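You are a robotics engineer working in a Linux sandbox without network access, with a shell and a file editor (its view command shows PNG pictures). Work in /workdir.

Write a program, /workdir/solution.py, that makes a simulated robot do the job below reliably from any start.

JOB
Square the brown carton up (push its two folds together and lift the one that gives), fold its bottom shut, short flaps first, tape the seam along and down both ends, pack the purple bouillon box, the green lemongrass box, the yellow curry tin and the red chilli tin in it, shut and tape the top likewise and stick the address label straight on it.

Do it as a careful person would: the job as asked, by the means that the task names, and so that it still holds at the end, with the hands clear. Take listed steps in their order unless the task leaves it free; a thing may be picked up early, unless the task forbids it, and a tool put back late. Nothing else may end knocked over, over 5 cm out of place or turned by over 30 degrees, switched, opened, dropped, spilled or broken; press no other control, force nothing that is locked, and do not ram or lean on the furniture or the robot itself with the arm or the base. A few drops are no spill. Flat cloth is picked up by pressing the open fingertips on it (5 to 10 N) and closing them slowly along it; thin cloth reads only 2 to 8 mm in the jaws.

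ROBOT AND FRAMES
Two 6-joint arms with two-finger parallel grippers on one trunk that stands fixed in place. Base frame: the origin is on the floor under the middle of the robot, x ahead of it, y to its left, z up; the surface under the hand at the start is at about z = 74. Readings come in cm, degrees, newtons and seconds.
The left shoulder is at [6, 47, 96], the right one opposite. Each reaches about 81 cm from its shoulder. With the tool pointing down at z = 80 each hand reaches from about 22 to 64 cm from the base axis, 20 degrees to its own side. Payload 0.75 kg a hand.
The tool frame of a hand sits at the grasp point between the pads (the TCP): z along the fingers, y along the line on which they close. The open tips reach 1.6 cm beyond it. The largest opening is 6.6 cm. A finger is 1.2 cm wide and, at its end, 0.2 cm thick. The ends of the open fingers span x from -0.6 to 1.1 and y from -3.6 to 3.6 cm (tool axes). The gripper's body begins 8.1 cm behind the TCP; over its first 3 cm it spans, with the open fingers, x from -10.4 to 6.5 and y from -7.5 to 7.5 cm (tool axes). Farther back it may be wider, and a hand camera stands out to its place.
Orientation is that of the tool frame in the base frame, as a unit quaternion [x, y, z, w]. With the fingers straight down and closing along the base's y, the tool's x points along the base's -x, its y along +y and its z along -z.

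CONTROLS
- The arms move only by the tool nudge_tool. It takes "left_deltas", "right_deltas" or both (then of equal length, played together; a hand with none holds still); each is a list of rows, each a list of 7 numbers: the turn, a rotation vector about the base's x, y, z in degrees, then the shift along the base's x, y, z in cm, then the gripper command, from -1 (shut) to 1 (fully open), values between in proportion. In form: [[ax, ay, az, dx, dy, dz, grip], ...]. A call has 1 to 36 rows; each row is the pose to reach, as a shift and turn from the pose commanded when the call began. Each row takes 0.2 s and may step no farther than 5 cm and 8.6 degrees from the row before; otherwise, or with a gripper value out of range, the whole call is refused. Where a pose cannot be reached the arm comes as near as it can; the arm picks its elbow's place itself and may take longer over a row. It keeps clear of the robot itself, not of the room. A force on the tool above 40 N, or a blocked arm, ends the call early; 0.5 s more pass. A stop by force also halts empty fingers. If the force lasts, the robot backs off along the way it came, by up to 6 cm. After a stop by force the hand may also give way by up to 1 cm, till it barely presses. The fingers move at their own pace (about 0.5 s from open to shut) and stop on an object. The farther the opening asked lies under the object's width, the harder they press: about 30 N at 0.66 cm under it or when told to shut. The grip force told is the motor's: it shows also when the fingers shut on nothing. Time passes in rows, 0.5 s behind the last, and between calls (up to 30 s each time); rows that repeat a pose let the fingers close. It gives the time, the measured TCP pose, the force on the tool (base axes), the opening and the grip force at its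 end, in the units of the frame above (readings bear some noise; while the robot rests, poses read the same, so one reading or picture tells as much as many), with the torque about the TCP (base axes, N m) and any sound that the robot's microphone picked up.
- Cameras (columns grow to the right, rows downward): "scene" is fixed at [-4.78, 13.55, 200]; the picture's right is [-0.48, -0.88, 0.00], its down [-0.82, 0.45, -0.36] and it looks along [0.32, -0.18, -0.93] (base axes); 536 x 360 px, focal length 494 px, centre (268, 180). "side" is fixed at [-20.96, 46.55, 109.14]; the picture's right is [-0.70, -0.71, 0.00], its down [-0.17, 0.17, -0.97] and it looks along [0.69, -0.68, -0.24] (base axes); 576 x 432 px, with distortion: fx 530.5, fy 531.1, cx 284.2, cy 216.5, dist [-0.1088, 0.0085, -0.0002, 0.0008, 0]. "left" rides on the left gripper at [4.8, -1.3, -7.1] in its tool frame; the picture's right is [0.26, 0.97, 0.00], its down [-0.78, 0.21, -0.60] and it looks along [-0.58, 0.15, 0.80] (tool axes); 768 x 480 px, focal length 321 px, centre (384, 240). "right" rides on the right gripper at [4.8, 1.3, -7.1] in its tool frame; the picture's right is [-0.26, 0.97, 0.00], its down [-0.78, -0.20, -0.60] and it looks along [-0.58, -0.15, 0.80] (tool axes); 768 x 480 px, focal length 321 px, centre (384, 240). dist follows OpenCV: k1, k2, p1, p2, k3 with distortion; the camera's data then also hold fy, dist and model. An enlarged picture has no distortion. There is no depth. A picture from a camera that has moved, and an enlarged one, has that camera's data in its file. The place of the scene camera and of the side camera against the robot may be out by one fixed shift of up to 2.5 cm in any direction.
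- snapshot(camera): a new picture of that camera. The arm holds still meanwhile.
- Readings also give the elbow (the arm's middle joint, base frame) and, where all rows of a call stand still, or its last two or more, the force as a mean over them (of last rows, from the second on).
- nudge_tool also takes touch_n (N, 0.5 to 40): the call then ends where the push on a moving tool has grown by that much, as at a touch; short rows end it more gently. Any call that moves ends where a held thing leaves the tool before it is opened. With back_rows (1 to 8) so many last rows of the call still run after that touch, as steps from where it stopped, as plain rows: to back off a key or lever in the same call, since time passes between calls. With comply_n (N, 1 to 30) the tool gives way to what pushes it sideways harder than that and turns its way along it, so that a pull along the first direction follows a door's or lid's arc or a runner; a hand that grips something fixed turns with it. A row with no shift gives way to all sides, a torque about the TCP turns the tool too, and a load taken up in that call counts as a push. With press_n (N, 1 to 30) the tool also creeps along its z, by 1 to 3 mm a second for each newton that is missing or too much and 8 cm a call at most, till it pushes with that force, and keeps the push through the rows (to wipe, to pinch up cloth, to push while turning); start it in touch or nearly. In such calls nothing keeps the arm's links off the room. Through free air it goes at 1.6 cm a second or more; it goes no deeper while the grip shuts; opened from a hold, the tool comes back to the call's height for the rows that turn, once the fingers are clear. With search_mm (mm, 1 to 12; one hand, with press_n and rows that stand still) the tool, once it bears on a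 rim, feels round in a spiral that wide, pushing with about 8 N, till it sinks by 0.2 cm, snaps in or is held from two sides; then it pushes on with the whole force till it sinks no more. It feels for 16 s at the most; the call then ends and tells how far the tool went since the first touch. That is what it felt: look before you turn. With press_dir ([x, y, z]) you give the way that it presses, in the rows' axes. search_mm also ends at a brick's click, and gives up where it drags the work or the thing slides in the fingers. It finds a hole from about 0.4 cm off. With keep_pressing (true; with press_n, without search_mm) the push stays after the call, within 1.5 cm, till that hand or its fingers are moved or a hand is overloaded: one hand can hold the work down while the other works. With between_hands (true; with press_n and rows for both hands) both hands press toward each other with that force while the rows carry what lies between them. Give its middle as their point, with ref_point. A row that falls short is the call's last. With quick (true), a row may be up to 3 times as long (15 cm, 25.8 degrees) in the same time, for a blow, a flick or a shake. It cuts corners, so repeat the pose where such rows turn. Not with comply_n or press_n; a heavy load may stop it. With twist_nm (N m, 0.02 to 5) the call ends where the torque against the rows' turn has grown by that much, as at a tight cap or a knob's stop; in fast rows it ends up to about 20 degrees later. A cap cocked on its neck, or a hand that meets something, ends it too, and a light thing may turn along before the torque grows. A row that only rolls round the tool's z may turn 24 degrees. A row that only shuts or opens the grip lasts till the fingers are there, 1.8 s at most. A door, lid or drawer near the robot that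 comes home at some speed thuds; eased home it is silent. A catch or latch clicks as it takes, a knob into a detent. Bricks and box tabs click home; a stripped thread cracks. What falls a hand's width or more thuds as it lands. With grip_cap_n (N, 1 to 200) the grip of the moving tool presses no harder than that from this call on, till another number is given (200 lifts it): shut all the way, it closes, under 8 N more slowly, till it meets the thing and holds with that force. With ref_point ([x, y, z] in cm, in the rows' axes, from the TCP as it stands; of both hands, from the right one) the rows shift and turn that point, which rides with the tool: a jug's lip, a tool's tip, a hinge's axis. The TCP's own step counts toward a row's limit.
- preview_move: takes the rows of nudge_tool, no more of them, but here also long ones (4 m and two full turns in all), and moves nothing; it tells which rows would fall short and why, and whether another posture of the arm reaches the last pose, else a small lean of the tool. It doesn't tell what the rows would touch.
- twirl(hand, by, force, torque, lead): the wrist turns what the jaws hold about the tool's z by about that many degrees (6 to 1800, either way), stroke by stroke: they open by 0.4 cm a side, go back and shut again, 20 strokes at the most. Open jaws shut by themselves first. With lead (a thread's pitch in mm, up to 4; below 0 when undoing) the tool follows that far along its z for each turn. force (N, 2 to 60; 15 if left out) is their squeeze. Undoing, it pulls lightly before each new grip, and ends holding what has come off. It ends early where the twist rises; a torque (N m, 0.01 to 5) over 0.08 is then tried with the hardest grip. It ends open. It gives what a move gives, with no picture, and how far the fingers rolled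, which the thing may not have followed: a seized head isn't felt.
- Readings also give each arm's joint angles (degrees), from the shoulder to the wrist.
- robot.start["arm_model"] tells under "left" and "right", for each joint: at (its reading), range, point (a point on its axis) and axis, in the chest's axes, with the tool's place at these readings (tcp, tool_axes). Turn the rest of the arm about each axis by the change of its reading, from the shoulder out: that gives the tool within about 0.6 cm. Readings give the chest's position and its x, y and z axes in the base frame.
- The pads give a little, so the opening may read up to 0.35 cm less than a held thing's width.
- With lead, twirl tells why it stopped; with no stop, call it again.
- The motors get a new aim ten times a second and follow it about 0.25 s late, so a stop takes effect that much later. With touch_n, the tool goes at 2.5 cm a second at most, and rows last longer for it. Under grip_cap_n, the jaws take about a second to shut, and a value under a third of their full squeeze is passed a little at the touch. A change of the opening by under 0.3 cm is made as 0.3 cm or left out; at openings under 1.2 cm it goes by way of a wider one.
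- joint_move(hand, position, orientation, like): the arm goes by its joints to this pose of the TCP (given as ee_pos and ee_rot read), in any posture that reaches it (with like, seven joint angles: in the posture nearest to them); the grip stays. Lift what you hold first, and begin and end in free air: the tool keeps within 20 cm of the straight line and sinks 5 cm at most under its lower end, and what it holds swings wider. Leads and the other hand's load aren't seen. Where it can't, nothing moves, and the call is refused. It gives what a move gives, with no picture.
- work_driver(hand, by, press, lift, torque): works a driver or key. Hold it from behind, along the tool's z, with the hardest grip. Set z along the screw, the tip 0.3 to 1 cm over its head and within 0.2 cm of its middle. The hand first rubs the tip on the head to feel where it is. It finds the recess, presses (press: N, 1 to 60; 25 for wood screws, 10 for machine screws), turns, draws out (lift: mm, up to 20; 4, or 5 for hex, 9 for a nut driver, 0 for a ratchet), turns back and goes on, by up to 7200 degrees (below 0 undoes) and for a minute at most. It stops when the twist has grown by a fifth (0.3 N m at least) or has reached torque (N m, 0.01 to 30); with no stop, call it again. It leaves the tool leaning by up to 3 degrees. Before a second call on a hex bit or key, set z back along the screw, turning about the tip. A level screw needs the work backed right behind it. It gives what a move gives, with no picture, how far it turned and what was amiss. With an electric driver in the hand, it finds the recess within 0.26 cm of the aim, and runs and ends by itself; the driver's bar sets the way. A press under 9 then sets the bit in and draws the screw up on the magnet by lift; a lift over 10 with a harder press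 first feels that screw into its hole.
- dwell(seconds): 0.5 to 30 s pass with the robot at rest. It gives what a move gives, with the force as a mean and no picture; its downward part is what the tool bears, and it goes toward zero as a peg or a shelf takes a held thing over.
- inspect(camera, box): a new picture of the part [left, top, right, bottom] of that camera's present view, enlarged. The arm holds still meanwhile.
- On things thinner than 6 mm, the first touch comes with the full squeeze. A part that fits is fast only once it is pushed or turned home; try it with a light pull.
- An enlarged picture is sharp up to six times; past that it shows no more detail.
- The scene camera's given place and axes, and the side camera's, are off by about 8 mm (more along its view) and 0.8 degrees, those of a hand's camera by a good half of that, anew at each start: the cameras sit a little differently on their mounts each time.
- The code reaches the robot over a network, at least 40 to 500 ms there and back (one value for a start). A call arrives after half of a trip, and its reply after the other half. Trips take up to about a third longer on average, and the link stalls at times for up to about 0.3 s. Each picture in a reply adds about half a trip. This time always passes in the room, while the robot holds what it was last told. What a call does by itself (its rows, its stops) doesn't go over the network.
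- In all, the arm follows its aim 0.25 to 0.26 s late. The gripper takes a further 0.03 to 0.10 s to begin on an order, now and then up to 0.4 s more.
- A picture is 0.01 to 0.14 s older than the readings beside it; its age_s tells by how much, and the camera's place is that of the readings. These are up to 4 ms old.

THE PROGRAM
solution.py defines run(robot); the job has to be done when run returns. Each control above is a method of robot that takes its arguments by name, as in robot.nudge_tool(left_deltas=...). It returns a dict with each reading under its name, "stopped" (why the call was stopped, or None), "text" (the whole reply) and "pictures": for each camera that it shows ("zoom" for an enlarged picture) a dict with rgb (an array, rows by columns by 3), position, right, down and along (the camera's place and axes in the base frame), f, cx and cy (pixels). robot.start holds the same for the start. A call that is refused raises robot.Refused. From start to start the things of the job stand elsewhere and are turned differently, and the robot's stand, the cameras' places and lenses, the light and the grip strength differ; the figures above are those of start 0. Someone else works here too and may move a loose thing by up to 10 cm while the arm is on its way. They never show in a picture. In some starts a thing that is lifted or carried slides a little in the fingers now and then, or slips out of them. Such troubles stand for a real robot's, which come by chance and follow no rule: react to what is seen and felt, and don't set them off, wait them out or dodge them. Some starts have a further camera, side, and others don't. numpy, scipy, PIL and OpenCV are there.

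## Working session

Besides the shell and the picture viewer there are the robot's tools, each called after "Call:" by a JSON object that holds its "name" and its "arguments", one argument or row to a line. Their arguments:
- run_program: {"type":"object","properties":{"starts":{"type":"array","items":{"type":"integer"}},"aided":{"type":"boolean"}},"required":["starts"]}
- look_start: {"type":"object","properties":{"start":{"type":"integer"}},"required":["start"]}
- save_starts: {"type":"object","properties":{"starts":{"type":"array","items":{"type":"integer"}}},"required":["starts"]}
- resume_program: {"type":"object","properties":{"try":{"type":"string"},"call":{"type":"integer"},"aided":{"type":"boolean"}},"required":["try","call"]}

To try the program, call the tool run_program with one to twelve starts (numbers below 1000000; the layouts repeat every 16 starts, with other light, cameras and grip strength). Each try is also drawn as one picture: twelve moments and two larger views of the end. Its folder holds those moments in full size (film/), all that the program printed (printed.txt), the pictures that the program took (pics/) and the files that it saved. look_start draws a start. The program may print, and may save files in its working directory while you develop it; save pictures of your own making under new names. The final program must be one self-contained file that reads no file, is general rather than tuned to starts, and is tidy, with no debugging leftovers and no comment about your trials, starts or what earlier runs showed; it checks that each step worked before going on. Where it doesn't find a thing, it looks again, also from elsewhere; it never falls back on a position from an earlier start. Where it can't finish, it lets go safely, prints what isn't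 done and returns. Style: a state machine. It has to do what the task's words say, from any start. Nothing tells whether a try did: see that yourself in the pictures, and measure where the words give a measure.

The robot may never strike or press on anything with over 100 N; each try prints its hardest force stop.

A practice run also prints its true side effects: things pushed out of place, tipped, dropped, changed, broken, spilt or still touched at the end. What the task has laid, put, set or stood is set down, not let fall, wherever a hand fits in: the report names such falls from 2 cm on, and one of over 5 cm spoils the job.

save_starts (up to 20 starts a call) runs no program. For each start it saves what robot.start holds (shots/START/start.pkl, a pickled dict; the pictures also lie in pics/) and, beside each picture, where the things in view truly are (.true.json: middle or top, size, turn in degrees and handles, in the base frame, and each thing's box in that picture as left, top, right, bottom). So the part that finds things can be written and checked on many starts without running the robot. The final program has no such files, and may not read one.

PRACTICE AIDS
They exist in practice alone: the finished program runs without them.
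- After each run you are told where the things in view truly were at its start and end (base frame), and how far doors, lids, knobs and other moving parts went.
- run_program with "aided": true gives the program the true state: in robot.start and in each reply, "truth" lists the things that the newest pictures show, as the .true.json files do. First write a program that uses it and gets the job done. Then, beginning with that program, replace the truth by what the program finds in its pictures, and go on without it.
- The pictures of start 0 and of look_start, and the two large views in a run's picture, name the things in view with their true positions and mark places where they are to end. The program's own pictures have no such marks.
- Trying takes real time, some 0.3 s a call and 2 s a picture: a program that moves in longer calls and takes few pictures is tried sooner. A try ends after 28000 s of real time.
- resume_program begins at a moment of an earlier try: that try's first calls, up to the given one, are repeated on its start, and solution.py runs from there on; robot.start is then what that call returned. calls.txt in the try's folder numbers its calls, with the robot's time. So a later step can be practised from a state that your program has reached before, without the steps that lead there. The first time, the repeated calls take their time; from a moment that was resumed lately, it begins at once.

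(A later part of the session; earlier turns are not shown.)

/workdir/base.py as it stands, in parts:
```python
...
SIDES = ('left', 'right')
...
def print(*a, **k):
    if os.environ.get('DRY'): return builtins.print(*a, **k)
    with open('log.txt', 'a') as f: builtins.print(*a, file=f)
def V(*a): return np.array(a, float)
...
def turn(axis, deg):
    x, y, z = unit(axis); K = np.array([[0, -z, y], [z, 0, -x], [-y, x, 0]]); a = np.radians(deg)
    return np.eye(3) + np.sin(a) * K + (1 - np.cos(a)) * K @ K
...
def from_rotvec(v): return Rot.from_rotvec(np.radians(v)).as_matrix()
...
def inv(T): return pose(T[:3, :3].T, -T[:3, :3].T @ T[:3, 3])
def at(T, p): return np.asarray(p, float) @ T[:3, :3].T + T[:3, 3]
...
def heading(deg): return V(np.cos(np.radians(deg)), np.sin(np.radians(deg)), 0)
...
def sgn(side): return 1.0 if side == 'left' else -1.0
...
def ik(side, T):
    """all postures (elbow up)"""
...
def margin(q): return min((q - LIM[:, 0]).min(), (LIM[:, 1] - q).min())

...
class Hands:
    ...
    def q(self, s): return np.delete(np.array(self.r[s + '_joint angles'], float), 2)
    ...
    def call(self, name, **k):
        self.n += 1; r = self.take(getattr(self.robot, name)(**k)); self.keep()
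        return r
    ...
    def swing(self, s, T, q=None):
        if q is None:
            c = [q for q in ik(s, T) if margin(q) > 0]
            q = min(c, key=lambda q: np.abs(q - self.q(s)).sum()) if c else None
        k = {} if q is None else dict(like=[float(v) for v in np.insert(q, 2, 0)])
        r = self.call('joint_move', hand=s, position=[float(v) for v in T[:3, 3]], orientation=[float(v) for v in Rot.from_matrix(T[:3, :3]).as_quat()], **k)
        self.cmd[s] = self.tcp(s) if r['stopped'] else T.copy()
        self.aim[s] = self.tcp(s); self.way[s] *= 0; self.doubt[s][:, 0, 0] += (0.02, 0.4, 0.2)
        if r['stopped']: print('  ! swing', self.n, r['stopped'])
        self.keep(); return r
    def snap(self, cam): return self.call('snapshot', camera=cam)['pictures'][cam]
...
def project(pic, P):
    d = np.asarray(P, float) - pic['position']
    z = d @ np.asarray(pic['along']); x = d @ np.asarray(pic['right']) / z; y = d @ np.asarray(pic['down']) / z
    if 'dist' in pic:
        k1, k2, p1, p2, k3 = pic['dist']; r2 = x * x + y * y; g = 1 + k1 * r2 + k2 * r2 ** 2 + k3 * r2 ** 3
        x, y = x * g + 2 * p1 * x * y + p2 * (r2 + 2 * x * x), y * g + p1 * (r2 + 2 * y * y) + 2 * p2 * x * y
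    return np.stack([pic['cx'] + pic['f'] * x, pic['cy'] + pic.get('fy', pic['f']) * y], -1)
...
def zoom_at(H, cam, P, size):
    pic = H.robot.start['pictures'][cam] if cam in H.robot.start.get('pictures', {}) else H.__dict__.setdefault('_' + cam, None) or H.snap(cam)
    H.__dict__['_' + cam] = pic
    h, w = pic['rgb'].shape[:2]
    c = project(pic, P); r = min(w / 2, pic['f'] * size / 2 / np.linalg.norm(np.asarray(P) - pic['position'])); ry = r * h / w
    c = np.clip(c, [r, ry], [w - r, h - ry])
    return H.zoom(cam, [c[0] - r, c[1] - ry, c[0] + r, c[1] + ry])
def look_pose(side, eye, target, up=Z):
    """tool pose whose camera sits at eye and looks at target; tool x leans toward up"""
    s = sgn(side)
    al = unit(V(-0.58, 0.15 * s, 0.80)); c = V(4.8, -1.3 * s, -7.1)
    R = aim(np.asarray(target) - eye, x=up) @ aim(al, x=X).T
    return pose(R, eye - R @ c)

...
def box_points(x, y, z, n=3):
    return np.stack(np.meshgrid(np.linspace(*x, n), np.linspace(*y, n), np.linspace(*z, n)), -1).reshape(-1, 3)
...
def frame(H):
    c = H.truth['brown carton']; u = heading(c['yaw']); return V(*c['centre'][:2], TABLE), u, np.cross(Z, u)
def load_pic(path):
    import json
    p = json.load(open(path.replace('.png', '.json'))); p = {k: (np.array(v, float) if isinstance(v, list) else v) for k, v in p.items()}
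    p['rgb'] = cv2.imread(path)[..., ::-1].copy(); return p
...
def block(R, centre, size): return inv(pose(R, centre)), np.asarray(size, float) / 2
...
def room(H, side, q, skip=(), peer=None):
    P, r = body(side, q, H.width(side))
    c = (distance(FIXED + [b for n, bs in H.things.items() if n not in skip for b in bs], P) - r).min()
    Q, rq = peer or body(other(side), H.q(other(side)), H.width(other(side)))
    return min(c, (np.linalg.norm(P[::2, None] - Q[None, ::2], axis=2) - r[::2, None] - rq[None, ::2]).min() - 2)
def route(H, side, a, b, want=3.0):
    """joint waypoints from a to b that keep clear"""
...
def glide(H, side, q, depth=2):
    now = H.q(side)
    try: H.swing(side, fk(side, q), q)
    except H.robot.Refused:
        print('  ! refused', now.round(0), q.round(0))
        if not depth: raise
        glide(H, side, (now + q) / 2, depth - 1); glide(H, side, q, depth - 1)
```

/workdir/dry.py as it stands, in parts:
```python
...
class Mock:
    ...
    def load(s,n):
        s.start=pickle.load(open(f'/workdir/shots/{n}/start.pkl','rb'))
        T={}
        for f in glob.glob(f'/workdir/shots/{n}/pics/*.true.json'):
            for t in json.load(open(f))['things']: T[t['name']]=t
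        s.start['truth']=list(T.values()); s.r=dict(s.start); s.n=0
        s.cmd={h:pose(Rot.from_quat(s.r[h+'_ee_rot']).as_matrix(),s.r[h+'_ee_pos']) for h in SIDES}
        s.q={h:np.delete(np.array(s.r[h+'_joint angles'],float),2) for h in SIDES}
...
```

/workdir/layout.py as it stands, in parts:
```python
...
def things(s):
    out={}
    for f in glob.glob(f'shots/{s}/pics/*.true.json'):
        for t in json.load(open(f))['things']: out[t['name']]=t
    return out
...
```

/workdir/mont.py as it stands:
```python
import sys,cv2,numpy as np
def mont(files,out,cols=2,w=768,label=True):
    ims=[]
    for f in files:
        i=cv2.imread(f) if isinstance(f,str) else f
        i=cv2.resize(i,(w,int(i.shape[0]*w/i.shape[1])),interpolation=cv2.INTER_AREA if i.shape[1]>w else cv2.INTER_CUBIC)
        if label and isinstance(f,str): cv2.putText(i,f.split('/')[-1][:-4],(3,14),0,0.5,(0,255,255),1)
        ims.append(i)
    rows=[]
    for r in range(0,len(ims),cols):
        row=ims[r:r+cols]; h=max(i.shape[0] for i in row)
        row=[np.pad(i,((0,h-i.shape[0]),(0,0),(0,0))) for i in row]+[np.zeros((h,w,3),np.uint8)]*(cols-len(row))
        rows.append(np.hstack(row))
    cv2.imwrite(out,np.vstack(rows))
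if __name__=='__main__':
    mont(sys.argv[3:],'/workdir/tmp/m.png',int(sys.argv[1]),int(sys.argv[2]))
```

View /workdir/tmp/m.png

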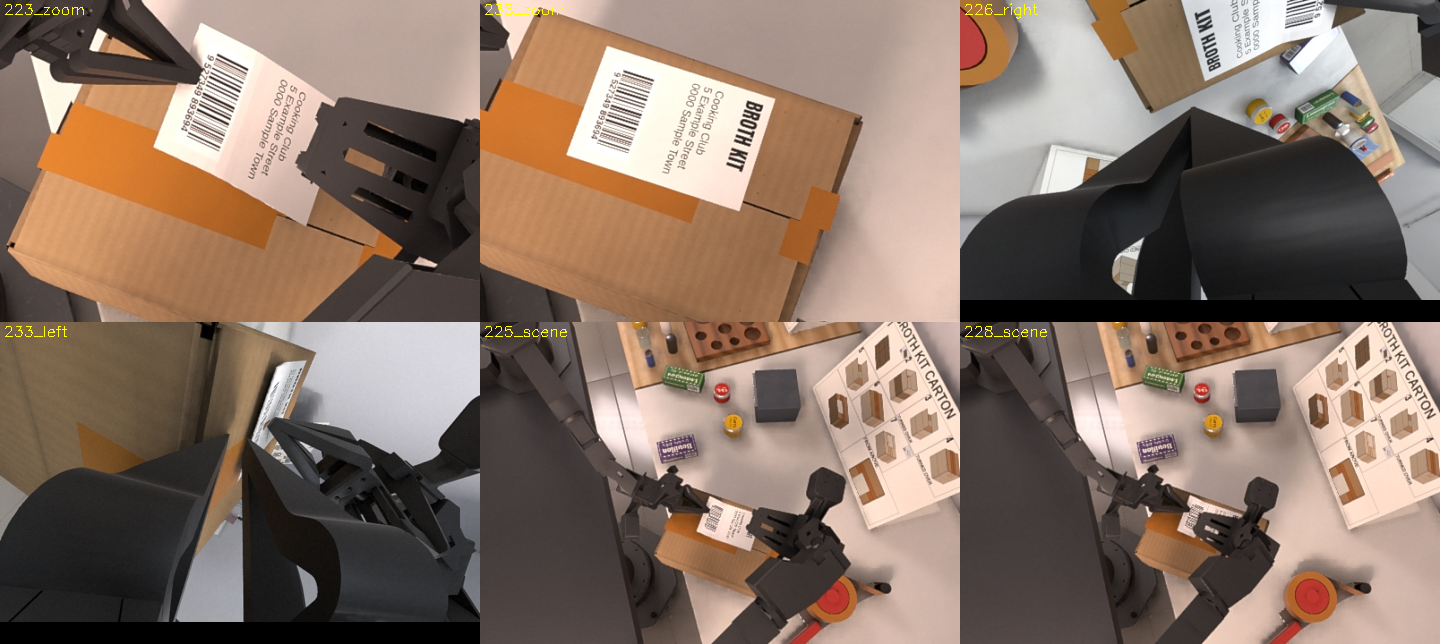

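```bash
cd /workdir
cat > pnp.py <<'E'
import os,sys,json,glob,pickle; os.environ['DRY']='1'; sys.path.insert(0,'/workdir')
from base import *
from scipy.optimize import least_squares
def corners(t):
    R=turn(Z,t['yaw']); return V(*t['centre'])+box_points(*[(-s/2,s/2) for s in t['size']],2)@R.T
def moved(pic,x):
    R=from_rotvec(x[3:]); return dict(pic,position=np.asarray(pic['position'])+x[:3],**{k:R@np.asarray(pic[k]) for k in('right','down','along')})
def pnp(pic,things,verbose=False):
    h,w=pic['rgb'].shape[:2] if 'rgb' in pic else (480,768)
    ts=[t for t in things if 'size' in t and 'centre' in t and t.get('tilt',0)==0 and 'box' in t and len(t['size'])==3]
    ts=[t for t in ts if ((corners(t)-pic['position'])@pic['along']).min()>4]
    B=np.array([t['box'] for t in ts],float); 
    if len(ts)<3: return None
    ok=(B>1)&(B<[w-2,h-2,w-2,h-2]); C=np.array([corners(t) for t in ts])
    def res(x):
        uv=project(moved(pic,x),C); return np.r_[((np.c_[uv.min(1),uv.max(1)]-B)[ok]),x[:3]/3,x[3:]/10]
    r=least_squares(res,np.zeros(6),loss='soft_l1'); r=least_squares(res,r.x,loss='cauchy')
    if verbose:
        uv=project(moved(pic,r.x),C)
        for t,e in zip(ts,(np.c_[uv.min(1),uv.max(1)]-B)*ok): print(t['name'],e.round(1))
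    sd=np.sqrt(np.diag(np.linalg.inv(r.jac.T@r.jac)))*0.4
    return r.x,np.median(np.abs(r.fun[:-6])),len(ts),sd
if __name__=='__main__':
  for s in range(16):
    out=[]
    for cam in ('scene','left','right'):
        f=f'shots/{s}/pics/000_{cam}.png'; pic=load_pic(f); r=pnp(pic,json.load(open(f.replace('.png','.true.json')))['things'])
        out.append(f"{cam[0]} "+(f"{r[0].round(1)} m{r[1]:.1f} n{r[2]}" if r else '-'))
    print(s,*out,sep=' | ')
E
python3 pnp.py; python3 - <<'E'
import json
for s in range(16):
    p=json.load(open(f'/workdir/shots/{s}/pics/000_scene.json')); q=json.load(open(f'/workdir/shots/{s}/pics/000_left.json'))
    print(s,[round(x) for x in p['position']],[round(x,2) for x in p['along']],round(p['f']),p['cx'],p['cy'],'dist' in p,round(q['f']),q['cx'],'dist' in q,end=' ; ' if s%2==0 else '\n')
E
python3 mont.py 4 400 $(for s in $(seq 0 15); do echo shots/$s/pics/000_scene.png; done)
```

```text
0 | s [-1.2  0.5  3.2 -0.9  0.1 -0.2] m0.7 n6 | l [ 0.4 -2.6  2.1  3.5 -0.7 -0.2] m1.8 n6 | r [  9.3 -17.7  -7.6  26.1   8.8  13.7] m0.3 n3
1 | s [ 1.   0.7  0.9  0.8  0.1 -0.8] m0.2 n6 | l [ 1.3  0.2  1.   0.2  3.7 -0. ] m2.1 n7 | r -
2 | s [ 0.9  0.8  2.8 -1.4  0.8  0.8] m1.1 n5 | l [ 0.4 -0.5 -0.4 -0.7 -1.3  1.5] m0.6 n6 | r [-31.2  13.8 -24.6 -29.1 -60.8  -8.7] m0.3 n3
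3 | s [ 2.5  1.7  2.3 -0.9  2.6  0.7] m1.1 n9 | l [ 0.9  0.1  1.1 -1.5  4.  -0.4] m1.5 n8 | r [ 1.5 -3.1  0.8  1.2  0.8  1.7] m7.5 n5
4 | s [ 3.9  4.9  1.9 -1.6  1.6 -0.7] m0.8 n7 | l [ 1.6  2.7  2.5 -5.3  5.8  1.2] m7.0 n6 | r [ 1.  -0.6  2.7 -1.7  2.4  3.1] m4.7 n3
5 | s [ 0.8  1.5  2.2 -0.8  1.   0.6] m0.8 n5 | l [ 0.4  1.8 -0.1 -3.2 -1.8 -2.8] m1.5 n6 | r [-2.   3.   3.4 -5.5  1.8  0.4] m3.7 n4
6 | s [0.8 0.5 1.6 1.2 0.5 0.4] m0.3 n5 | l [ 1.9  5.8  6.7 -7.5  4.1 -3.1] m2.0 n6 | r [ -5.8  -4.9  -1.3   2.8 -10.    4.3] m2.2 n4
7 | s [-0.2  1.4  3.  -1.3 -0.9  0.5] m1.5 n7 | l [ 3.   2.2  2.9 -4.7  4.1 -0.9] m3.3 n7 | r [ 4.6  0.7  3.5  2.7  8.9 -2.8] m0.4 n3
8 | s [0.3 0.9 0.6 0.  0.7 0.7] m0.3 n5 | l [-0.8  4.3 -1.4 -7.  -1.1 -1.7] m4.5 n6 | r [ -5.7  11.1   9.7 -19.4  -6.8  -0.8] m3.1 n4
9 | s [ 1.4  3.3  0.8 -1.4 -0.4  0.1] m0.5 n4 | l [ 1.1  0.9  0.5 -0.1  2.9 -3.5] m0.7 n5 | r -
10 | s [-0.3  1.6  0.7 -1.5 -0.1  0. ] m0.4 n5 | l [ 2.6  0.2  1.8 -0.7  4.5  0.4] m1.9 n5 | r -
11 | s [ 1.6 -0.4  1.   0.3  0.4 -1.3] m1.4 n7 | l [ 0.8 -0.4  0.5 -2.6  1.3  0.6] m1.9 n10 | r [  1.5   3.1  11.7 -12.7  -3.5  11. ] m0.5 n3
12 | s [ 0.5  0.2  1.8 -1.   1.3  0.2] m2.1 n5 | l [-0.1  0.4  0.6 -4.   1.6 -3.4] m0.6 n6 | r -
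13 | s [ 1.8  4.6  0.7 -3.2  0.7 -0.2] m0.9 n7 | l [ 2.   4.6  1.4 -5.4  2.2 -2.6] m3.9 n8 | r [ 9.8 -3.3 11.2 -1.5 16.3 -0.1] m0.4 n3
14 | s [ 0.7 -0.1  0.2  0.7  0.3  0.5] m0.4 n5 | l [ 0.4  0.3  0.3  0.8  1.6 -1.8] m0.5 n5 | r [2.5 0.  5.6 1.1 8.3 0.6] m0.2 n3
15 | s [-0.9  3.6  1.6 -1.4 -0.3 -0.3] m1.3 n6 | l [ -0.6   7.1   1.5 -12.   -1.   -7. ] m3.8 n7 | r [ 0.2  2.7  6.8 -7.4  3.9 -1.4] m0.1 n3
0 [-5, 14, 200] [0.32, -0.18, -0.93] 494 268.0 180.0 False 321 384.0 False ; 1 [7, -9, 167] [0.31, -0.01, -0.95] 397 268.0 180.0 False 321 384.0 False
2 [28, -3, 172] [0.17, -0.05, -0.98] 410 268.0 180.0 False 321 384.0 False ; 3 [20, -6, 174] [0.17, 0.05, -0.98] 430 268.0 180.0 False 321 384.0 False
4 [25, 0, 175] [0.12, 0.03, -0.99] 405 268.0 180.0 False 321 384.0 False ; 5 [13, -5, 168] [0.29, -0.07, -0.95] 411 268.0 180.0 False 321 384.0 False
6 [25, 18, 175] [0.17, -0.27, -0.95] 392 268.0 180.0 False 321 384.0 False ; 7 [13, -45, 201] [0.25, 0.27, -0.93] 494 268.0 180.0 False 321 384.0 False
8 [34, 3, 173] [0.09, -0.02, -1.0] 330 268.0 180.0 False 321 384.0 False ; 9 [16, -6, 169] [0.34, -0.06, -0.94] 453 268.0 180.0 False 321 384.0 False
10 [13, -11, 172] [0.22, 0.01, -0.98] 406 268.0 180.0 False 321 384.0 False ; 11 [9, 26, 202] [0.26, -0.28, -0.92] 494 268.0 180.0 False 321 384.0 False
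12 [22, -10, 175] [0.15, 0.03, -0.99] 417 268.0 180.0 False 321 384.0 False ; 13 [18, -21, 170] [0.24, 0.05, -0.97] 434 268.0 180.0 False 321 384.0 False
14 [29, -4, 170] [0.21, 0.01, -0.98] 365 268.0 180.0 False 321 384.0 False ; 15 [60, -2, 177] [-0.17, -0.13, -0.98] 418 268.0 180.0 False 321 384.0 False
```

View /workdir/tmp/m.png

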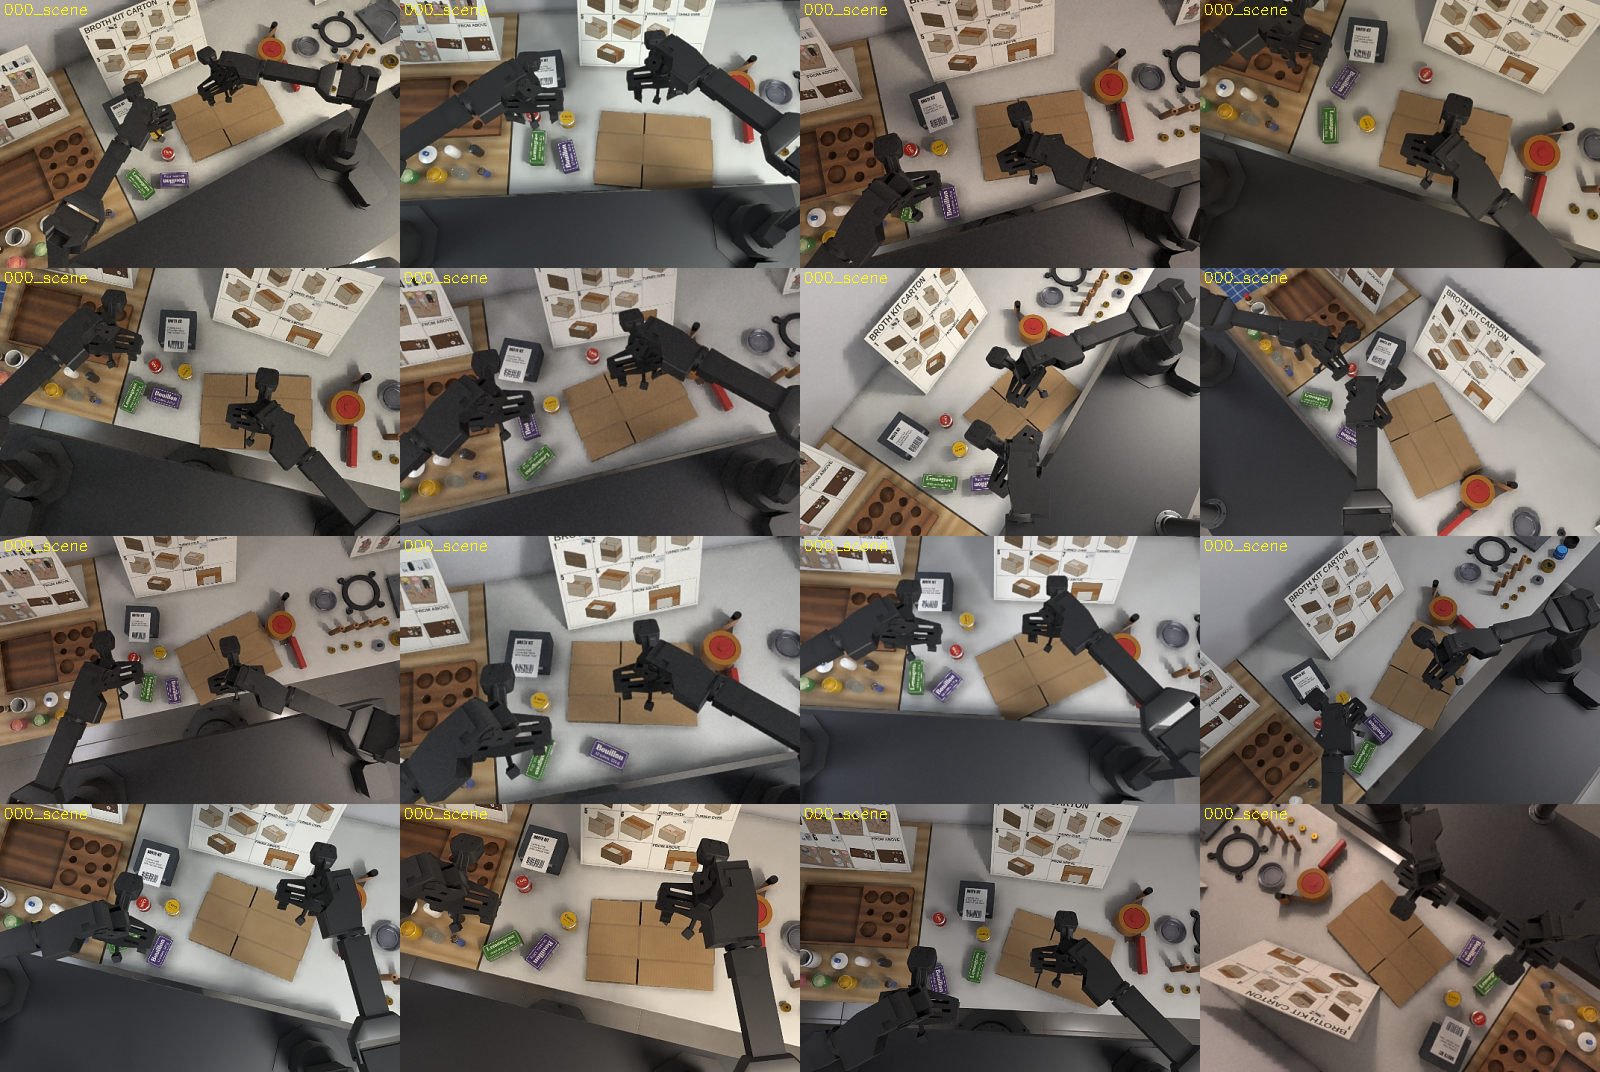

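```bash
cd /workdir && cat > solution.py <<'E'
import sys; sys.path.insert(0,'/workdir')
from steps import *
PARK=V(-40,-25,120,0,50,0)
def run(robot):
    H=Hands(robot); data=[]; H.things['low']=[block(np.eye(3),(50,0,78),(70,200,12))]
    def keep(cam,pic): data.append((cam,pic,{k:v for k,v in H.r.items() if k not in('pictures','text')}))
    for s in SIDES: glide(H,s,PARK)
    keep('scene',H.snap('scene')); o,u,v=frame(H); c=o+u*7.5; truth=dict(H.truth)
    keep('zoom',zoom_at(H,'scene',c,62)); keep('zoom',zoom_at(H,'scene',V(42,12,76),62)); keep('zoom',zoom_at(H,'scene',V(50,-40,76),50))
    rng=np.random.default_rng(1)
    for s in SIDES:
        qs=[]
        while len(qs)<22:
            eye=c+V(rng.uniform(-24,14),rng.uniform(-25,25)+8*sgn(s),rng.uniform(22,38))
            T=look_pose(s,eye,c+V(*rng.normal(0,4,2),0),heading(rng.uniform(0,360))+Z*rng.uniform(-.3,.5))
            ok=[q for q in ik(s,T) if margin(q)>8 and abs(q[4])>14 and abs(q[3])<120 and room(H,s,q)>3]
            if ok: qs.append(ok[0])
        while qs:
            q=qs.pop(int(np.argmin([np.abs(q-H.q(s)).sum() for q in qs])))
            try:
                for x in route(H,s,H.q(s),q): glide(H,s,x)
                H.call('dwell',seconds=0.5); keep(s,H.snap(s))
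            except (robot.Refused,RuntimeError) as e: print(e)
        for x in route(H,s,H.q(s),PARK): glide(H,s,x)
    if not H.dry: pickle.dump((truth,data),open('data.pkl','wb'))
E
python3 dry.py 8 | tail -3
```

```text
dry ok
```

Call:
{"name": "run_program", "arguments": {
  "starts": [19,20,24,31],
  "aided": true
}}

```text
start 19: the program ran to its end; ended at 141 s after 143 calls; force stops 0; side effects: none; picture: runs/075_start19/film.png
truly, at the start (base frame, cm): brown carton middle [37.2, -6.5, 74.2], turned -88.0 degrees; purple bouillon box middle [46.4, 21.8, 75.6], turned 165.0 degrees; brown carton inside top [32.8, -6.7, 81.8], turned -88.0 degrees; green lemongrass box middle [31.7, 21.8, 75.7], turned -159.0 degrees; yellow curry tin middle [35.4, 10.9, 75.9], turned 41.0 degrees; red chilli tin middle [56.0, -1.8, 75.8], turned 156.0 degrees; address label middle [58.0, 18.8, 81.5], turned -80.0 degrees; blue toothpick holder middle [26.2, 38.5, 76.9], turned -90.0 degrees; brown carton left bottom flap middle [28.6, -3.3, 74.8], turned to 0.0 degrees (shut 90.0, open 0.0); black pepper shaker middle [33.4, 41.5, 76.8], turned -90.0 degrees; brown carton front bottom flap middle [28.3, -6.8, 74.2], turned to 0.0 degrees (shut 90.0, open 0.0); brown carton left wall middle [37.1, -3.0, 74.8], turned to 2.0 degrees (shut 90.0, open 0.0); brown carton back bottom flap middle [28.8, -21.8, 75.1], turned to 0.0 degrees (shut 90.0, open 0.0); label feeder middle [60.5, 19.3, 77.7], turned -80.0 degrees; brown carton back wall middle [37.7, -21.5, 75.1], turned to 178.0 degrees (shut 90.0, open 0.0); brown carton left top flap middle [45.6, -2.8, 74.8], turned to 0.0 degrees (shut 90.0, open 0.0)
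truly, at the end (base frame, cm): brown carton middle [37.2, -6.5, 74.2], turned -88.0 degrees; purple bouillon box middle [46.4, 21.8, 75.6], turned 165.0 degrees; brown carton inside top [32.8, -6.7, 81.8], turned -88.0 degrees; green lemongrass box middle [31.7, 21.8, 75.7], turned -159.0 degrees; yellow curry tin middle [35.4, 10.9, 75.9], turned 41.0 degrees; red chilli tin middle [56.0, -1.8, 75.8], turned 156.0 degrees; address label middle [58.0, 18.8, 81.5], turned -80.0 degrees; wooden leg middle [36.1, -69.4, 78.0], turned -90.0 degrees; wooden leg middle [36.1, -63.8, 78.0], turned -90.0 degrees; wooden leg middle [36.1, -75.0, 78.0], turned -90.0 degrees; wooden leg middle [36.1, -58.2, 78.0], turned -90.0 degrees; thumb nut middle [29.1, -67.5, 74.6], turned -90.0 degrees; thumb nut middle [29.1, -61.9, 74.6], turned -90.0 degrees; snuffer lid middle [27.1, -75.4, 75.1], turned -90.0 degrees; thumb nut middle [29.1, -56.3, 74.6], turned -90.0 degrees; brass flame cover middle [28.1, -83.8, 74.9], turned -90.0 degrees
truly, parts that move: brown carton left bottom flap turns from 90 (shut) to 0 (open) degrees: 0 at the start, 0 to 0 on the way, 0 at the end; brown carton front bottom flap turns from 90 (shut) to 0 (open) degrees: 0 at the start, 0 to 0 on the way, 0 at the end; brown carton left wall turns from 90 (shut) to 0 (open) degrees: 2 at the start, 2 to 2 on the way, 2 at the end; brown carton back bottom flap turns from 90 (shut) to 0 (open) degrees: 0 at the start, 0 to 0 on the way, 0 at the end; brown carton back wall turns from 90 (shut) to 0 (open) degrees: 178 at the start, 178 to 178 on the way, 178 at the end; brown carton left top flap turns from 90 (shut) to 0 (open) degrees: 0 at the start, 0 to 0 on the way, 0 at the end; brown carton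 front top flap turns from 90 (shut) to 0 (open) degrees: 0 at the start, 0 to 0 on the way, 0 at the end; brown carton back top flap turns from 90 (shut) to 0 (open) degrees: 0 at the start, 0 to 0 on the way, 0 at the end

start 20: the program ran to its end; ended at 150 s after 142 calls; force stops 0; side effects: none; picture: runs/075_start20/film.png
truly, at the start (base frame, cm): brown carton middle [38.2, -7.2, 74.2], turned -80.0 degrees; purple bouillon box middle [37.1, 15.9, 75.6], turned -93.0 degrees; brown carton inside top [33.8, -8.0, 81.8], turned -80.0 degrees; green lemongrass box middle [35.2, 26.6, 75.7], turned -9.0 degrees; yellow curry tin middle [47.3, 11.6, 75.9], turned 154.0 degrees; red chilli tin middle [47.1, 21.9, 75.8], turned 43.0 degrees; address label middle [57.5, 16.6, 81.5], turned -80.0 degrees; brown carton left bottom flap middle [29.2, -5.3, 74.8], turned to 0.0 degrees (shut 90.0, open 0.0); brown carton left wall middle [37.5, -3.8, 74.8], turned to 2.0 degrees (shut 90.0, open 0.0); brown carton front bottom flap middle [29.4, -8.8, 74.2], turned to 0.0 degrees (shut 90.0, open 0.0); black pepper shaker middle [38.4, 41.5, 76.8], turned -90.0 degrees; blue toothpick holder middle [31.2, 38.5, 76.9], turned -90.0 degrees; brown carton back bottom flap middle [32.1, -23.6, 75.1], turned to 0.0 degrees (shut 90.0, open 0.0); brown carton back wall middle [40.8, -22.0, 75.1], turned to 178.0 degrees (shut 90.0, open 0.0); brown carton left top flap middle [45.9, -2.3, 74.8], turned to 0.0 degrees (shut 90.0, open 0.0); brown carton front top flap middle [46.9, -5.7, 74.2], turned to 0.0 degrees (shut 90.0, open 0.0)
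truly, at the end (base frame, cm): brown carton middle [38.2, -7.2, 74.2], turned -80.0 degrees; purple bouillon box middle [37.1, 15.9, 75.6], turned -93.0 degrees; brown carton inside top [33.8, -8.0, 81.8], turned -80.0 degrees; green lemongrass box middle [35.2, 26.6, 75.7], turned -9.0 degrees; yellow curry tin middle [47.3, 11.6, 75.9], turned 154.0 degrees; red chilli tin middle [47.1, 21.9, 75.8], turned 43.0 degrees; address label middle [57.5, 16.6, 81.5], turned -80.0 degrees; wooden leg middle [41.1, -69.4, 78.0], turned -90.0 degrees; wooden leg middle [41.1, -63.8, 78.0], turned -90.0 degrees; wooden leg middle [41.1, -75.0, 78.0], turned -90.0 degrees; green dip pot middle [31.2, 62.2, 75.8], turned -90.0 degrees; wooden leg middle [41.1, -58.2, 78.0], turned -90.0 degrees; thumb nut middle [34.1, -67.5, 74.6], turned -90.0 degrees; snuffer lid middle [32.1, -75.4, 75.1], turned -90.0 degrees; thumb nut middle [34.1, -61.9, 74.6], turned -90.0 degrees; thumb nut middle [34.1, -56.3, 74.6], turned -90.0 degrees
truly, parts that move: brown carton left bottom flap turns from 90 (shut) to 0 (open) degrees: 0 at the start, 0 to 0 on the way, 0 at the end; brown carton left wall turns from 90 (shut) to 0 (open) degrees: 2 at the start, 2 to 2 on the way, 2 at the end; brown carton front bottom flap turns from 90 (shut) to 0 (open) degrees: 0 at the start, 0 to 0 on the way, 0 at the end; brown carton back bottom flap turns from 90 (shut) to 0 (open) degrees: 0 at the start, 0 to 0 on the way, 0 at the end; brown carton back wall turns from 90 (shut) to 0 (open) degrees: 178 at the start, 178 to 178 on the way, 178 at the end; brown carton left top flap turns from 90 (shut) to 0 (open) degrees: 0 at the start, 0 to 0 on the way, 0 at the end; brown carton front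 top flap turns from 90 (shut) to 0 (open) degrees: 0 at the start, 0 to 0 on the way, 0 at the end; brown carton right bottom flap turns from 90 (shut) to 0 (open) degrees: -0 at the start, -0 to -0 on the way, -0 at the end

start 24: the program ran to its end; ended at 178 s after 143 calls; force stops 0; side effects: none; picture: runs/075_start24/film.png
truly, at the start (base frame, cm): brown carton middle [43.1, -2.4, 74.2], turned -76.0 degrees; purple bouillon box middle [36.5, 14.4, 75.6], turned 177.0 degrees; brown carton inside top [38.8, -3.4, 81.8], turned -76.0 degrees; green lemongrass box middle [39.8, 23.9, 75.7], turned 159.0 degrees; yellow curry tin middle [52.4, 16.5, 75.9], turned -108.0 degrees; red chilli tin middle [52.5, 27.1, 75.8], turned 156.0 degrees; address label middle [62.8, 21.5, 81.5], turned -105.0 degrees; brown carton left bottom flap middle [34.1, -1.0, 74.8], turned to 0.0 degrees (shut 90.0, open 0.0); brown carton front bottom flap middle [34.5, -4.5, 74.2], turned to 0.0 degrees (shut 90.0, open 0.0); brown carton back bottom flap middle [38.0, -19.0, 75.1], turned to 0.0 degrees (shut 90.0, open 0.0); brown carton left wall middle [42.3, 1.0, 74.8], turned to 2.0 degrees (shut 90.0, open 0.0); brown carton back wall middle [46.6, -17.0, 75.1], turned to 178.0 degrees (shut 90.0, open 0.0); brown carton right bottom flap middle [39.2, -22.4, 74.4], turned to -0.0 degrees (shut 90.0, open 0.0); brown carton right wall middle [47.5, -20.4, 74.4], turned to 2.0 degrees (shut 90.0, open 0.0); brown carton left top flap middle [50.6, 3.0, 74.8], turned to 0.0 degrees (shut 90.0, open 0.0); brown carton front top flap middle [51.8, -0.3, 74.2], turned to 0.0 degrees (shut 90.0, open 0.0)
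truly, at the end (base frame, cm): brown carton middle [43.1, -2.4, 74.2], turned -76.0 degrees; purple bouillon box middle [36.5, 14.4, 75.6], turned 177.0 degrees; brown carton inside top [38.8, -3.4, 81.8], turned -76.0 degrees; green lemongrass box middle [39.8, 23.9, 75.7], turned 159.0 degrees; yellow curry tin middle [52.4, 16.5, 75.9], turned -108.0 degrees; red chilli tin middle [52.5, 27.1, 75.8], turned 156.0 degrees; address label middle [62.8, 21.5, 81.5], turned -105.0 degrees; green dip pot middle [36.2, 67.2, 75.8], turned -90.0 degrees; wooden leg middle [46.1, -70.0, 78.0], turned -90.0 degrees; wooden leg middle [46.1, -64.4, 78.0], turned -90.0 degrees; snuffer lid middle [37.1, -70.4, 75.1], turned -90.0 degrees; yellow dip pot middle [36.2, 58.5, 75.8], turned -90.0 degrees; thumb nut middle [39.1, -62.5, 74.6], turned -90.0 degrees; brass flame cover middle [38.1, -78.8, 74.9], turned -90.0 degrees; wooden leg middle [46.1, -58.8, 78.0], turned -90.0 degrees; broth cup lid middle [43.4, 63.0, 75.4], turned -90.0 degrees
truly, parts that move: brown carton left bottom flap turns from 90 (shut) to 0 (open) degrees: 0 at the start, 0 to 0 on the way, 0 at the end; brown carton front bottom flap turns from 90 (shut) to 0 (open) degrees: 0 at the start, 0 to 0 on the way, 0 at the end; brown carton back bottom flap turns from 90 (shut) to 0 (open) degrees: 0 at the start, 0 to 0 on the way, 0 at the end; brown carton left wall turns from 90 (shut) to 0 (open) degrees: 2 at the start, 2 to 2 on the way, 2 at the end; brown carton back wall turns from 90 (shut) to 0 (open) degrees: 178 at the start, 178 to 178 on the way, 178 at the end; brown carton right bottom flap turns from 90 (shut) to 0 (open) degrees: -0 at the start, -0 to -0 on the way, -0 at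 the end; brown carton right wall turns from 90 (shut) to 0 (open) degrees: 2 at the start, 2 to 2 on the way, 2 at the end; brown carton left top flap turns from 90 (shut) to 0 (open) degrees: 0 at the start, 0 to 0 on the way, 0 at the end

start 31: the program ran to its end; ended at 147 s after 144 calls; force stops 0; side effects: none; picture: runs/075_start31/film.png
truly, at the start (base frame, cm): brown carton middle [45.5, -8.9, 74.2], turned -102.0 degrees; purple bouillon box middle [31.0, 7.4, 75.6], turned 2.0 degrees; brown carton inside top [41.2, -8.0, 81.8], turned -102.0 degrees; green lemongrass box middle [35.3, 17.6, 75.7], turned 170.0 degrees; yellow curry tin middle [47.6, 11.3, 75.9], turned 104.0 degrees; red chilli tin middle [47.9, 21.3, 75.8], turned 159.0 degrees; address label middle [58.3, 16.7, 81.5], turned -80.0 degrees; brown carton back bottom flap middle [33.8, -21.8, 75.1], turned to 0.0 degrees (shut 90.0, open 0.0); brown carton front bottom flap middle [36.8, -7.2, 74.2], turned to 0.0 degrees (shut 90.0, open 0.0); brown carton left bottom flap middle [37.9, -3.8, 74.8], turned to 0.0 degrees (shut 90.0, open 0.0); brown carton right bottom flap middle [33.5, -25.4, 74.4], turned to -0.0 degrees (shut 90.0, open 0.0); brown carton back wall middle [42.5, -23.6, 75.1], turned to 178.0 degrees (shut 90.0, open 0.0); brown carton left wall middle [46.2, -5.5, 74.8], turned to 2.0 degrees (shut 90.0, open 0.0); brown carton back top flap middle [51.2, -25.4, 75.1], turned to 0.0 degrees (shut 90.0, open 0.0); brown carton front top flap middle [54.2, -10.7, 74.2], turned to 0.0 degrees (shut 90.0, open 0.0); brown carton left top flap middle [54.5, -7.2, 74.8], turned to 0.0 degrees (shut 90.0, open 0.0)
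truly, at the end (base frame, cm): brown carton middle [45.5, -8.9, 74.2], turned -102.0 degrees; purple bouillon box middle [31.0, 7.4, 75.6], turned 2.0 degrees; brown carton inside top [41.2, -8.0, 81.8], turned -102.0 degrees; green lemongrass box middle [35.3, 17.6, 75.7], turned 170.0 degrees; yellow curry tin middle [47.6, 11.3, 75.9], turned 104.0 degrees; red chilli tin middle [47.9, 21.3, 75.8], turned 159.0 degrees; address label middle [58.3, 16.7, 81.5], turned -80.0 degrees; wooden leg middle [36.1, -68.8, 78.0], turned -90.0 degrees; wooden leg middle [36.1, -74.4, 78.0], turned -90.0 degrees; wooden leg middle [36.1, -63.2, 78.0], turned -90.0 degrees; wooden leg middle [36.1, -80.0, 78.0], turned -90.0 degrees; thumb nut middle [29.1, -66.9, 74.6], turned -90.0 degrees; thumb nut middle [29.1, -72.5, 74.6], turned -90.0 degrees; thumb nut middle [29.1, -61.3, 74.6], turned -90.0 degrees; snuffer lid middle [27.1, -80.4, 75.1], turned -90.0 degrees; broth cup lid middle [33.4, 53.0, 75.4], turned -90.0 degrees
truly, parts that move: brown carton back bottom flap turns from 90 (shut) to 0 (open) degrees: 0 at the start, 0 to 0 on the way, 0 at the end; brown carton front bottom flap turns from 90 (shut) to 0 (open) degrees: 0 at the start, 0 to 0 on the way, 0 at the end; brown carton left bottom flap turns from 90 (shut) to 0 (open) degrees: 0 at the start, 0 to 0 on the way, 0 at the end; brown carton right bottom flap turns from 90 (shut) to 0 (open) degrees: -0 at the start, -0 to -0 on the way, -0 at the end; brown carton back wall turns from 90 (shut) to 0 (open) degrees: 178 at the start, 178 to 178 on the way, 178 at the end; brown carton left wall turns from 90 (shut) to 0 (open) degrees: 2 at the start, 2 to 2 on the way, 2 at the end; brown carton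 back top flap turns from 90 (shut) to 0 (open) degrees: 0 at the start, 0 to 0 on the way, 0 at the end; brown carton front top flap turns from 90 (shut) to 0 (open) degrees: 0 at the start, 0 to 0 on the way, 0 at the end
```

```bash
cd /workdir && python3 - <<'E'
import pickle,cv2,numpy as np,json,glob
truth,data=pickle.load(open('runs/075_start24/data.pkl','rb'))
z=[p for c,p,r in data if c=='zoom']; print(z[0]['rgb'].shape,z[0]['f'],z[0]['cx'],list(z[0]))
ims=[z[0]['rgb'],z[1]['rgb']]+[p['rgb'] for c,p,r in data if c in('left','right')][2::11]
for i,m in enumerate(ims): cv2.imwrite(f'tmp/a{i}.png',m[...,::-1])
T={}
for f in glob.glob('shots/3/pics/*.true.json'):
    for t in json.load(open(f))['things']: T[t['name']]=t
T.update(pickle.load(open('runs/075_start19/data.pkl','rb'))[0])
c=T['brown carton']; y=np.radians(c['yaw']); B=np.array([[np.cos(y),np.sin(y),0],[-np.sin(y),np.cos(y),0],[0,0,1]])
for n,t in sorted(T.items()):
    if 'carton' in n and 'centre' in t: print(n[12:],(B@(np.array(t['centre'])-[*c['centre'][:2],74])).round(2),t.get('size'))
    if 'feeder' in n or 'gun' in n: print({k:v for k,v in t.items() if k!='box'})
E
python3 mont.py 3 520 tmp/a?.png
```

```text
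(360, 536, 3) 834.6 231.6 ['position', 'right', 'down', 'along', 'f', 'cx', 'cy', 'age_s', 'rgb']
 [0.  0.  0.2] [22.0, 10.1, 0.4]
 back bottom flap [15.   -8.93  1.1 ] None
 back wall [15.01 -0.02  1.1 ] None
 front bottom flap [-0.01 -8.91  0.2 ] None
 left bottom flap [-3.5  -8.48  0.8 ] None
 left wall [-3.5   0.02  0.8 ] None
{'name': 'label feeder', 'centre': [60.5, 19.2, 77.7], 'size': [12.0, 11.8, 7.5], 'yaw': -80.0, 'tilt': 0, 'foot_top_z': [74.0, 81.5]}
```

View /workdir/tmp/m.png

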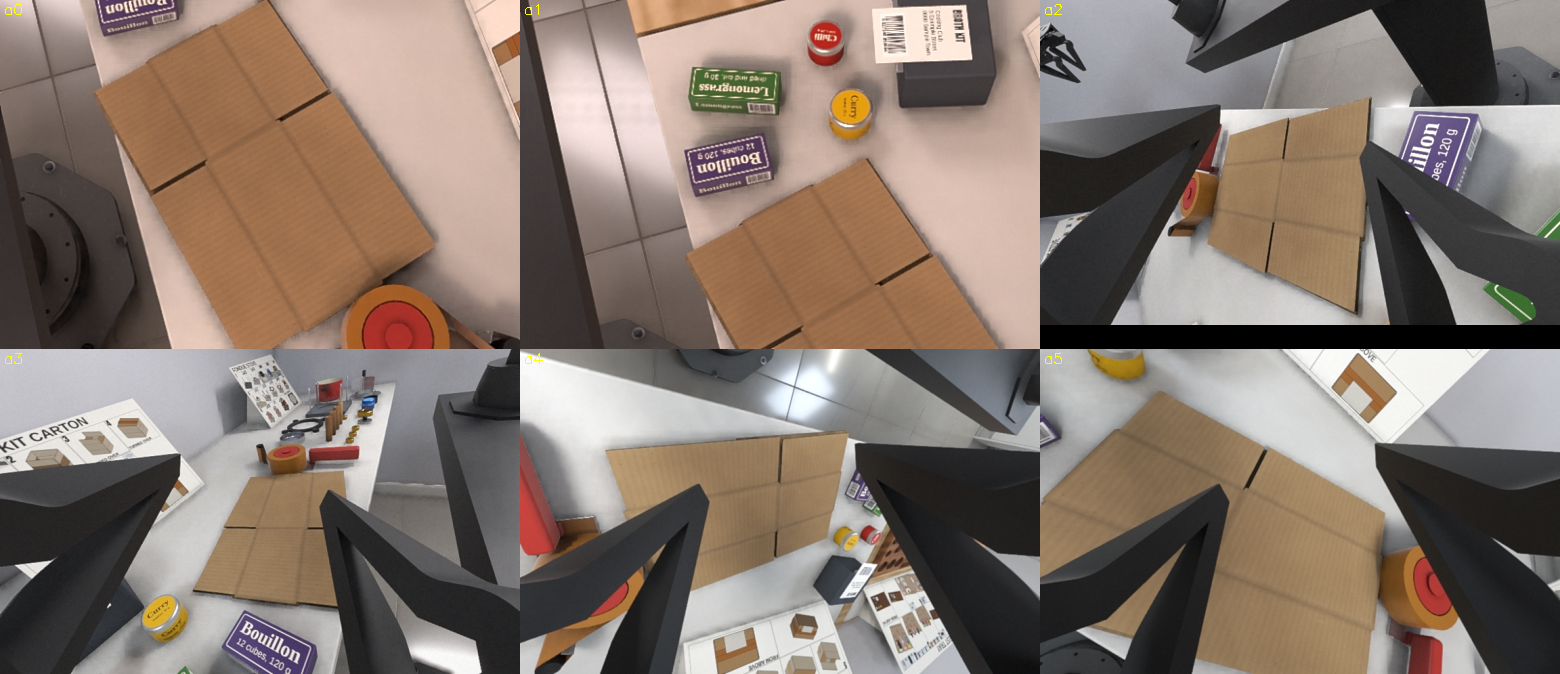

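```bash
cd /workdir && cat > tmp/t2.py <<'E'
import os,sys,json; os.environ['DRY']='1'; sys.path.insert(0,'/workdir')
from base import *
def white(rgb):
    p=cv2.blur(rgb,(3,3))[::3,::3].reshape(-1,3).astype(float)+1; l=p.mean(1); p=p[(l>np.percentile(l,50))&(p.max(1)<250)]
    c=np.log(p[:,:2]/p[:,1:]); c0=np.zeros(2)
    for r in (0.35,0.2,0.1,0.06): near=np.linalg.norm(c-c0,axis=1)<r; c0=np.median(c[near],0)
    return np.median(p[near],0)
tiles=[]
for s in range(16):
  for cam in ('scene','left'):
    im=load_pic(f'shots/{s}/pics/000_{cam}.png')['rgb']; w=white(im); 
    if cam=='scene': print(s,w,end=' ')
    else: print(w,end='\n' if s%2 else ' | ')
    if s in (0,1,3,7,11,13,14,15):
        p=cv2.blur(im,(2,2)).reshape(-1,3)/w+0.03; keep=p.mean(1)>0.2; a=np.log(p[:,0]/p[:,1]); b=np.log(p[:,1]/p[:,2])
        t=np.full((260,260,3),255,np.uint8); x=np.clip((a+1)*80,0,259).astype(int); y=np.clip(259-(b+1.1)*80,0,259).astype(int)
        cnt=np.zeros((260,260)); np.add.at(cnt,(y[keep],x[keep]),1); t[y[keep],x[keep]]=np.clip(p[keep,::-1]*200,0,255); t[cv2.blur(cnt,(3,3))<0.6]=255; t[cnt>60]=0
        for k in np.arange(-1,2.3,0.5): t[::6,int((k+1)*80)]=128; t[min(259,int(259-(k+1.1)*80)),::6]=128
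        cv2.putText(t,f'{s}{cam}',(3,14),0,.5,(0,0,255)); tiles.append(t)
cv2.imwrite('tmp/m.png',np.vstack([np.hstack(tiles[i:i+4]) for i in range(0,16,4)]))
E
python3 tmp/t2.py
```

```text
0 [174. 167. 154.] [188. 180. 169.] | 1 [182. 187. 181.] [153. 156. 148.]
2 [162. 149. 138.] [165. 158. 152.] | 3 [160. 151. 135.] [157. 148. 131.]
4 [166. 162. 152.] [163. 149. 140.] | 5 [152. 148. 144.] [168. 165. 163.]
6 [185. 180. 176.] [185. 178. 170.] | 7 [183. 179. 175.] [199. 197. 193.]
8 [151. 142. 134.] [149. 141. 133.] | 9 [173. 174. 172.] [179. 180. 185.]
10 [175. 175. 175.] [173. 174. 175.] | 11 [147. 147. 149.] [140. 137. 135.]
12 [172. 174. 171.] [159. 160. 155.] | 13 [183. 171. 157.] [170. 159. 149.]
14 [144. 141. 138.] [206. 199. 192.] | 15 [162. 144. 133.] [167. 164. 160.]
```

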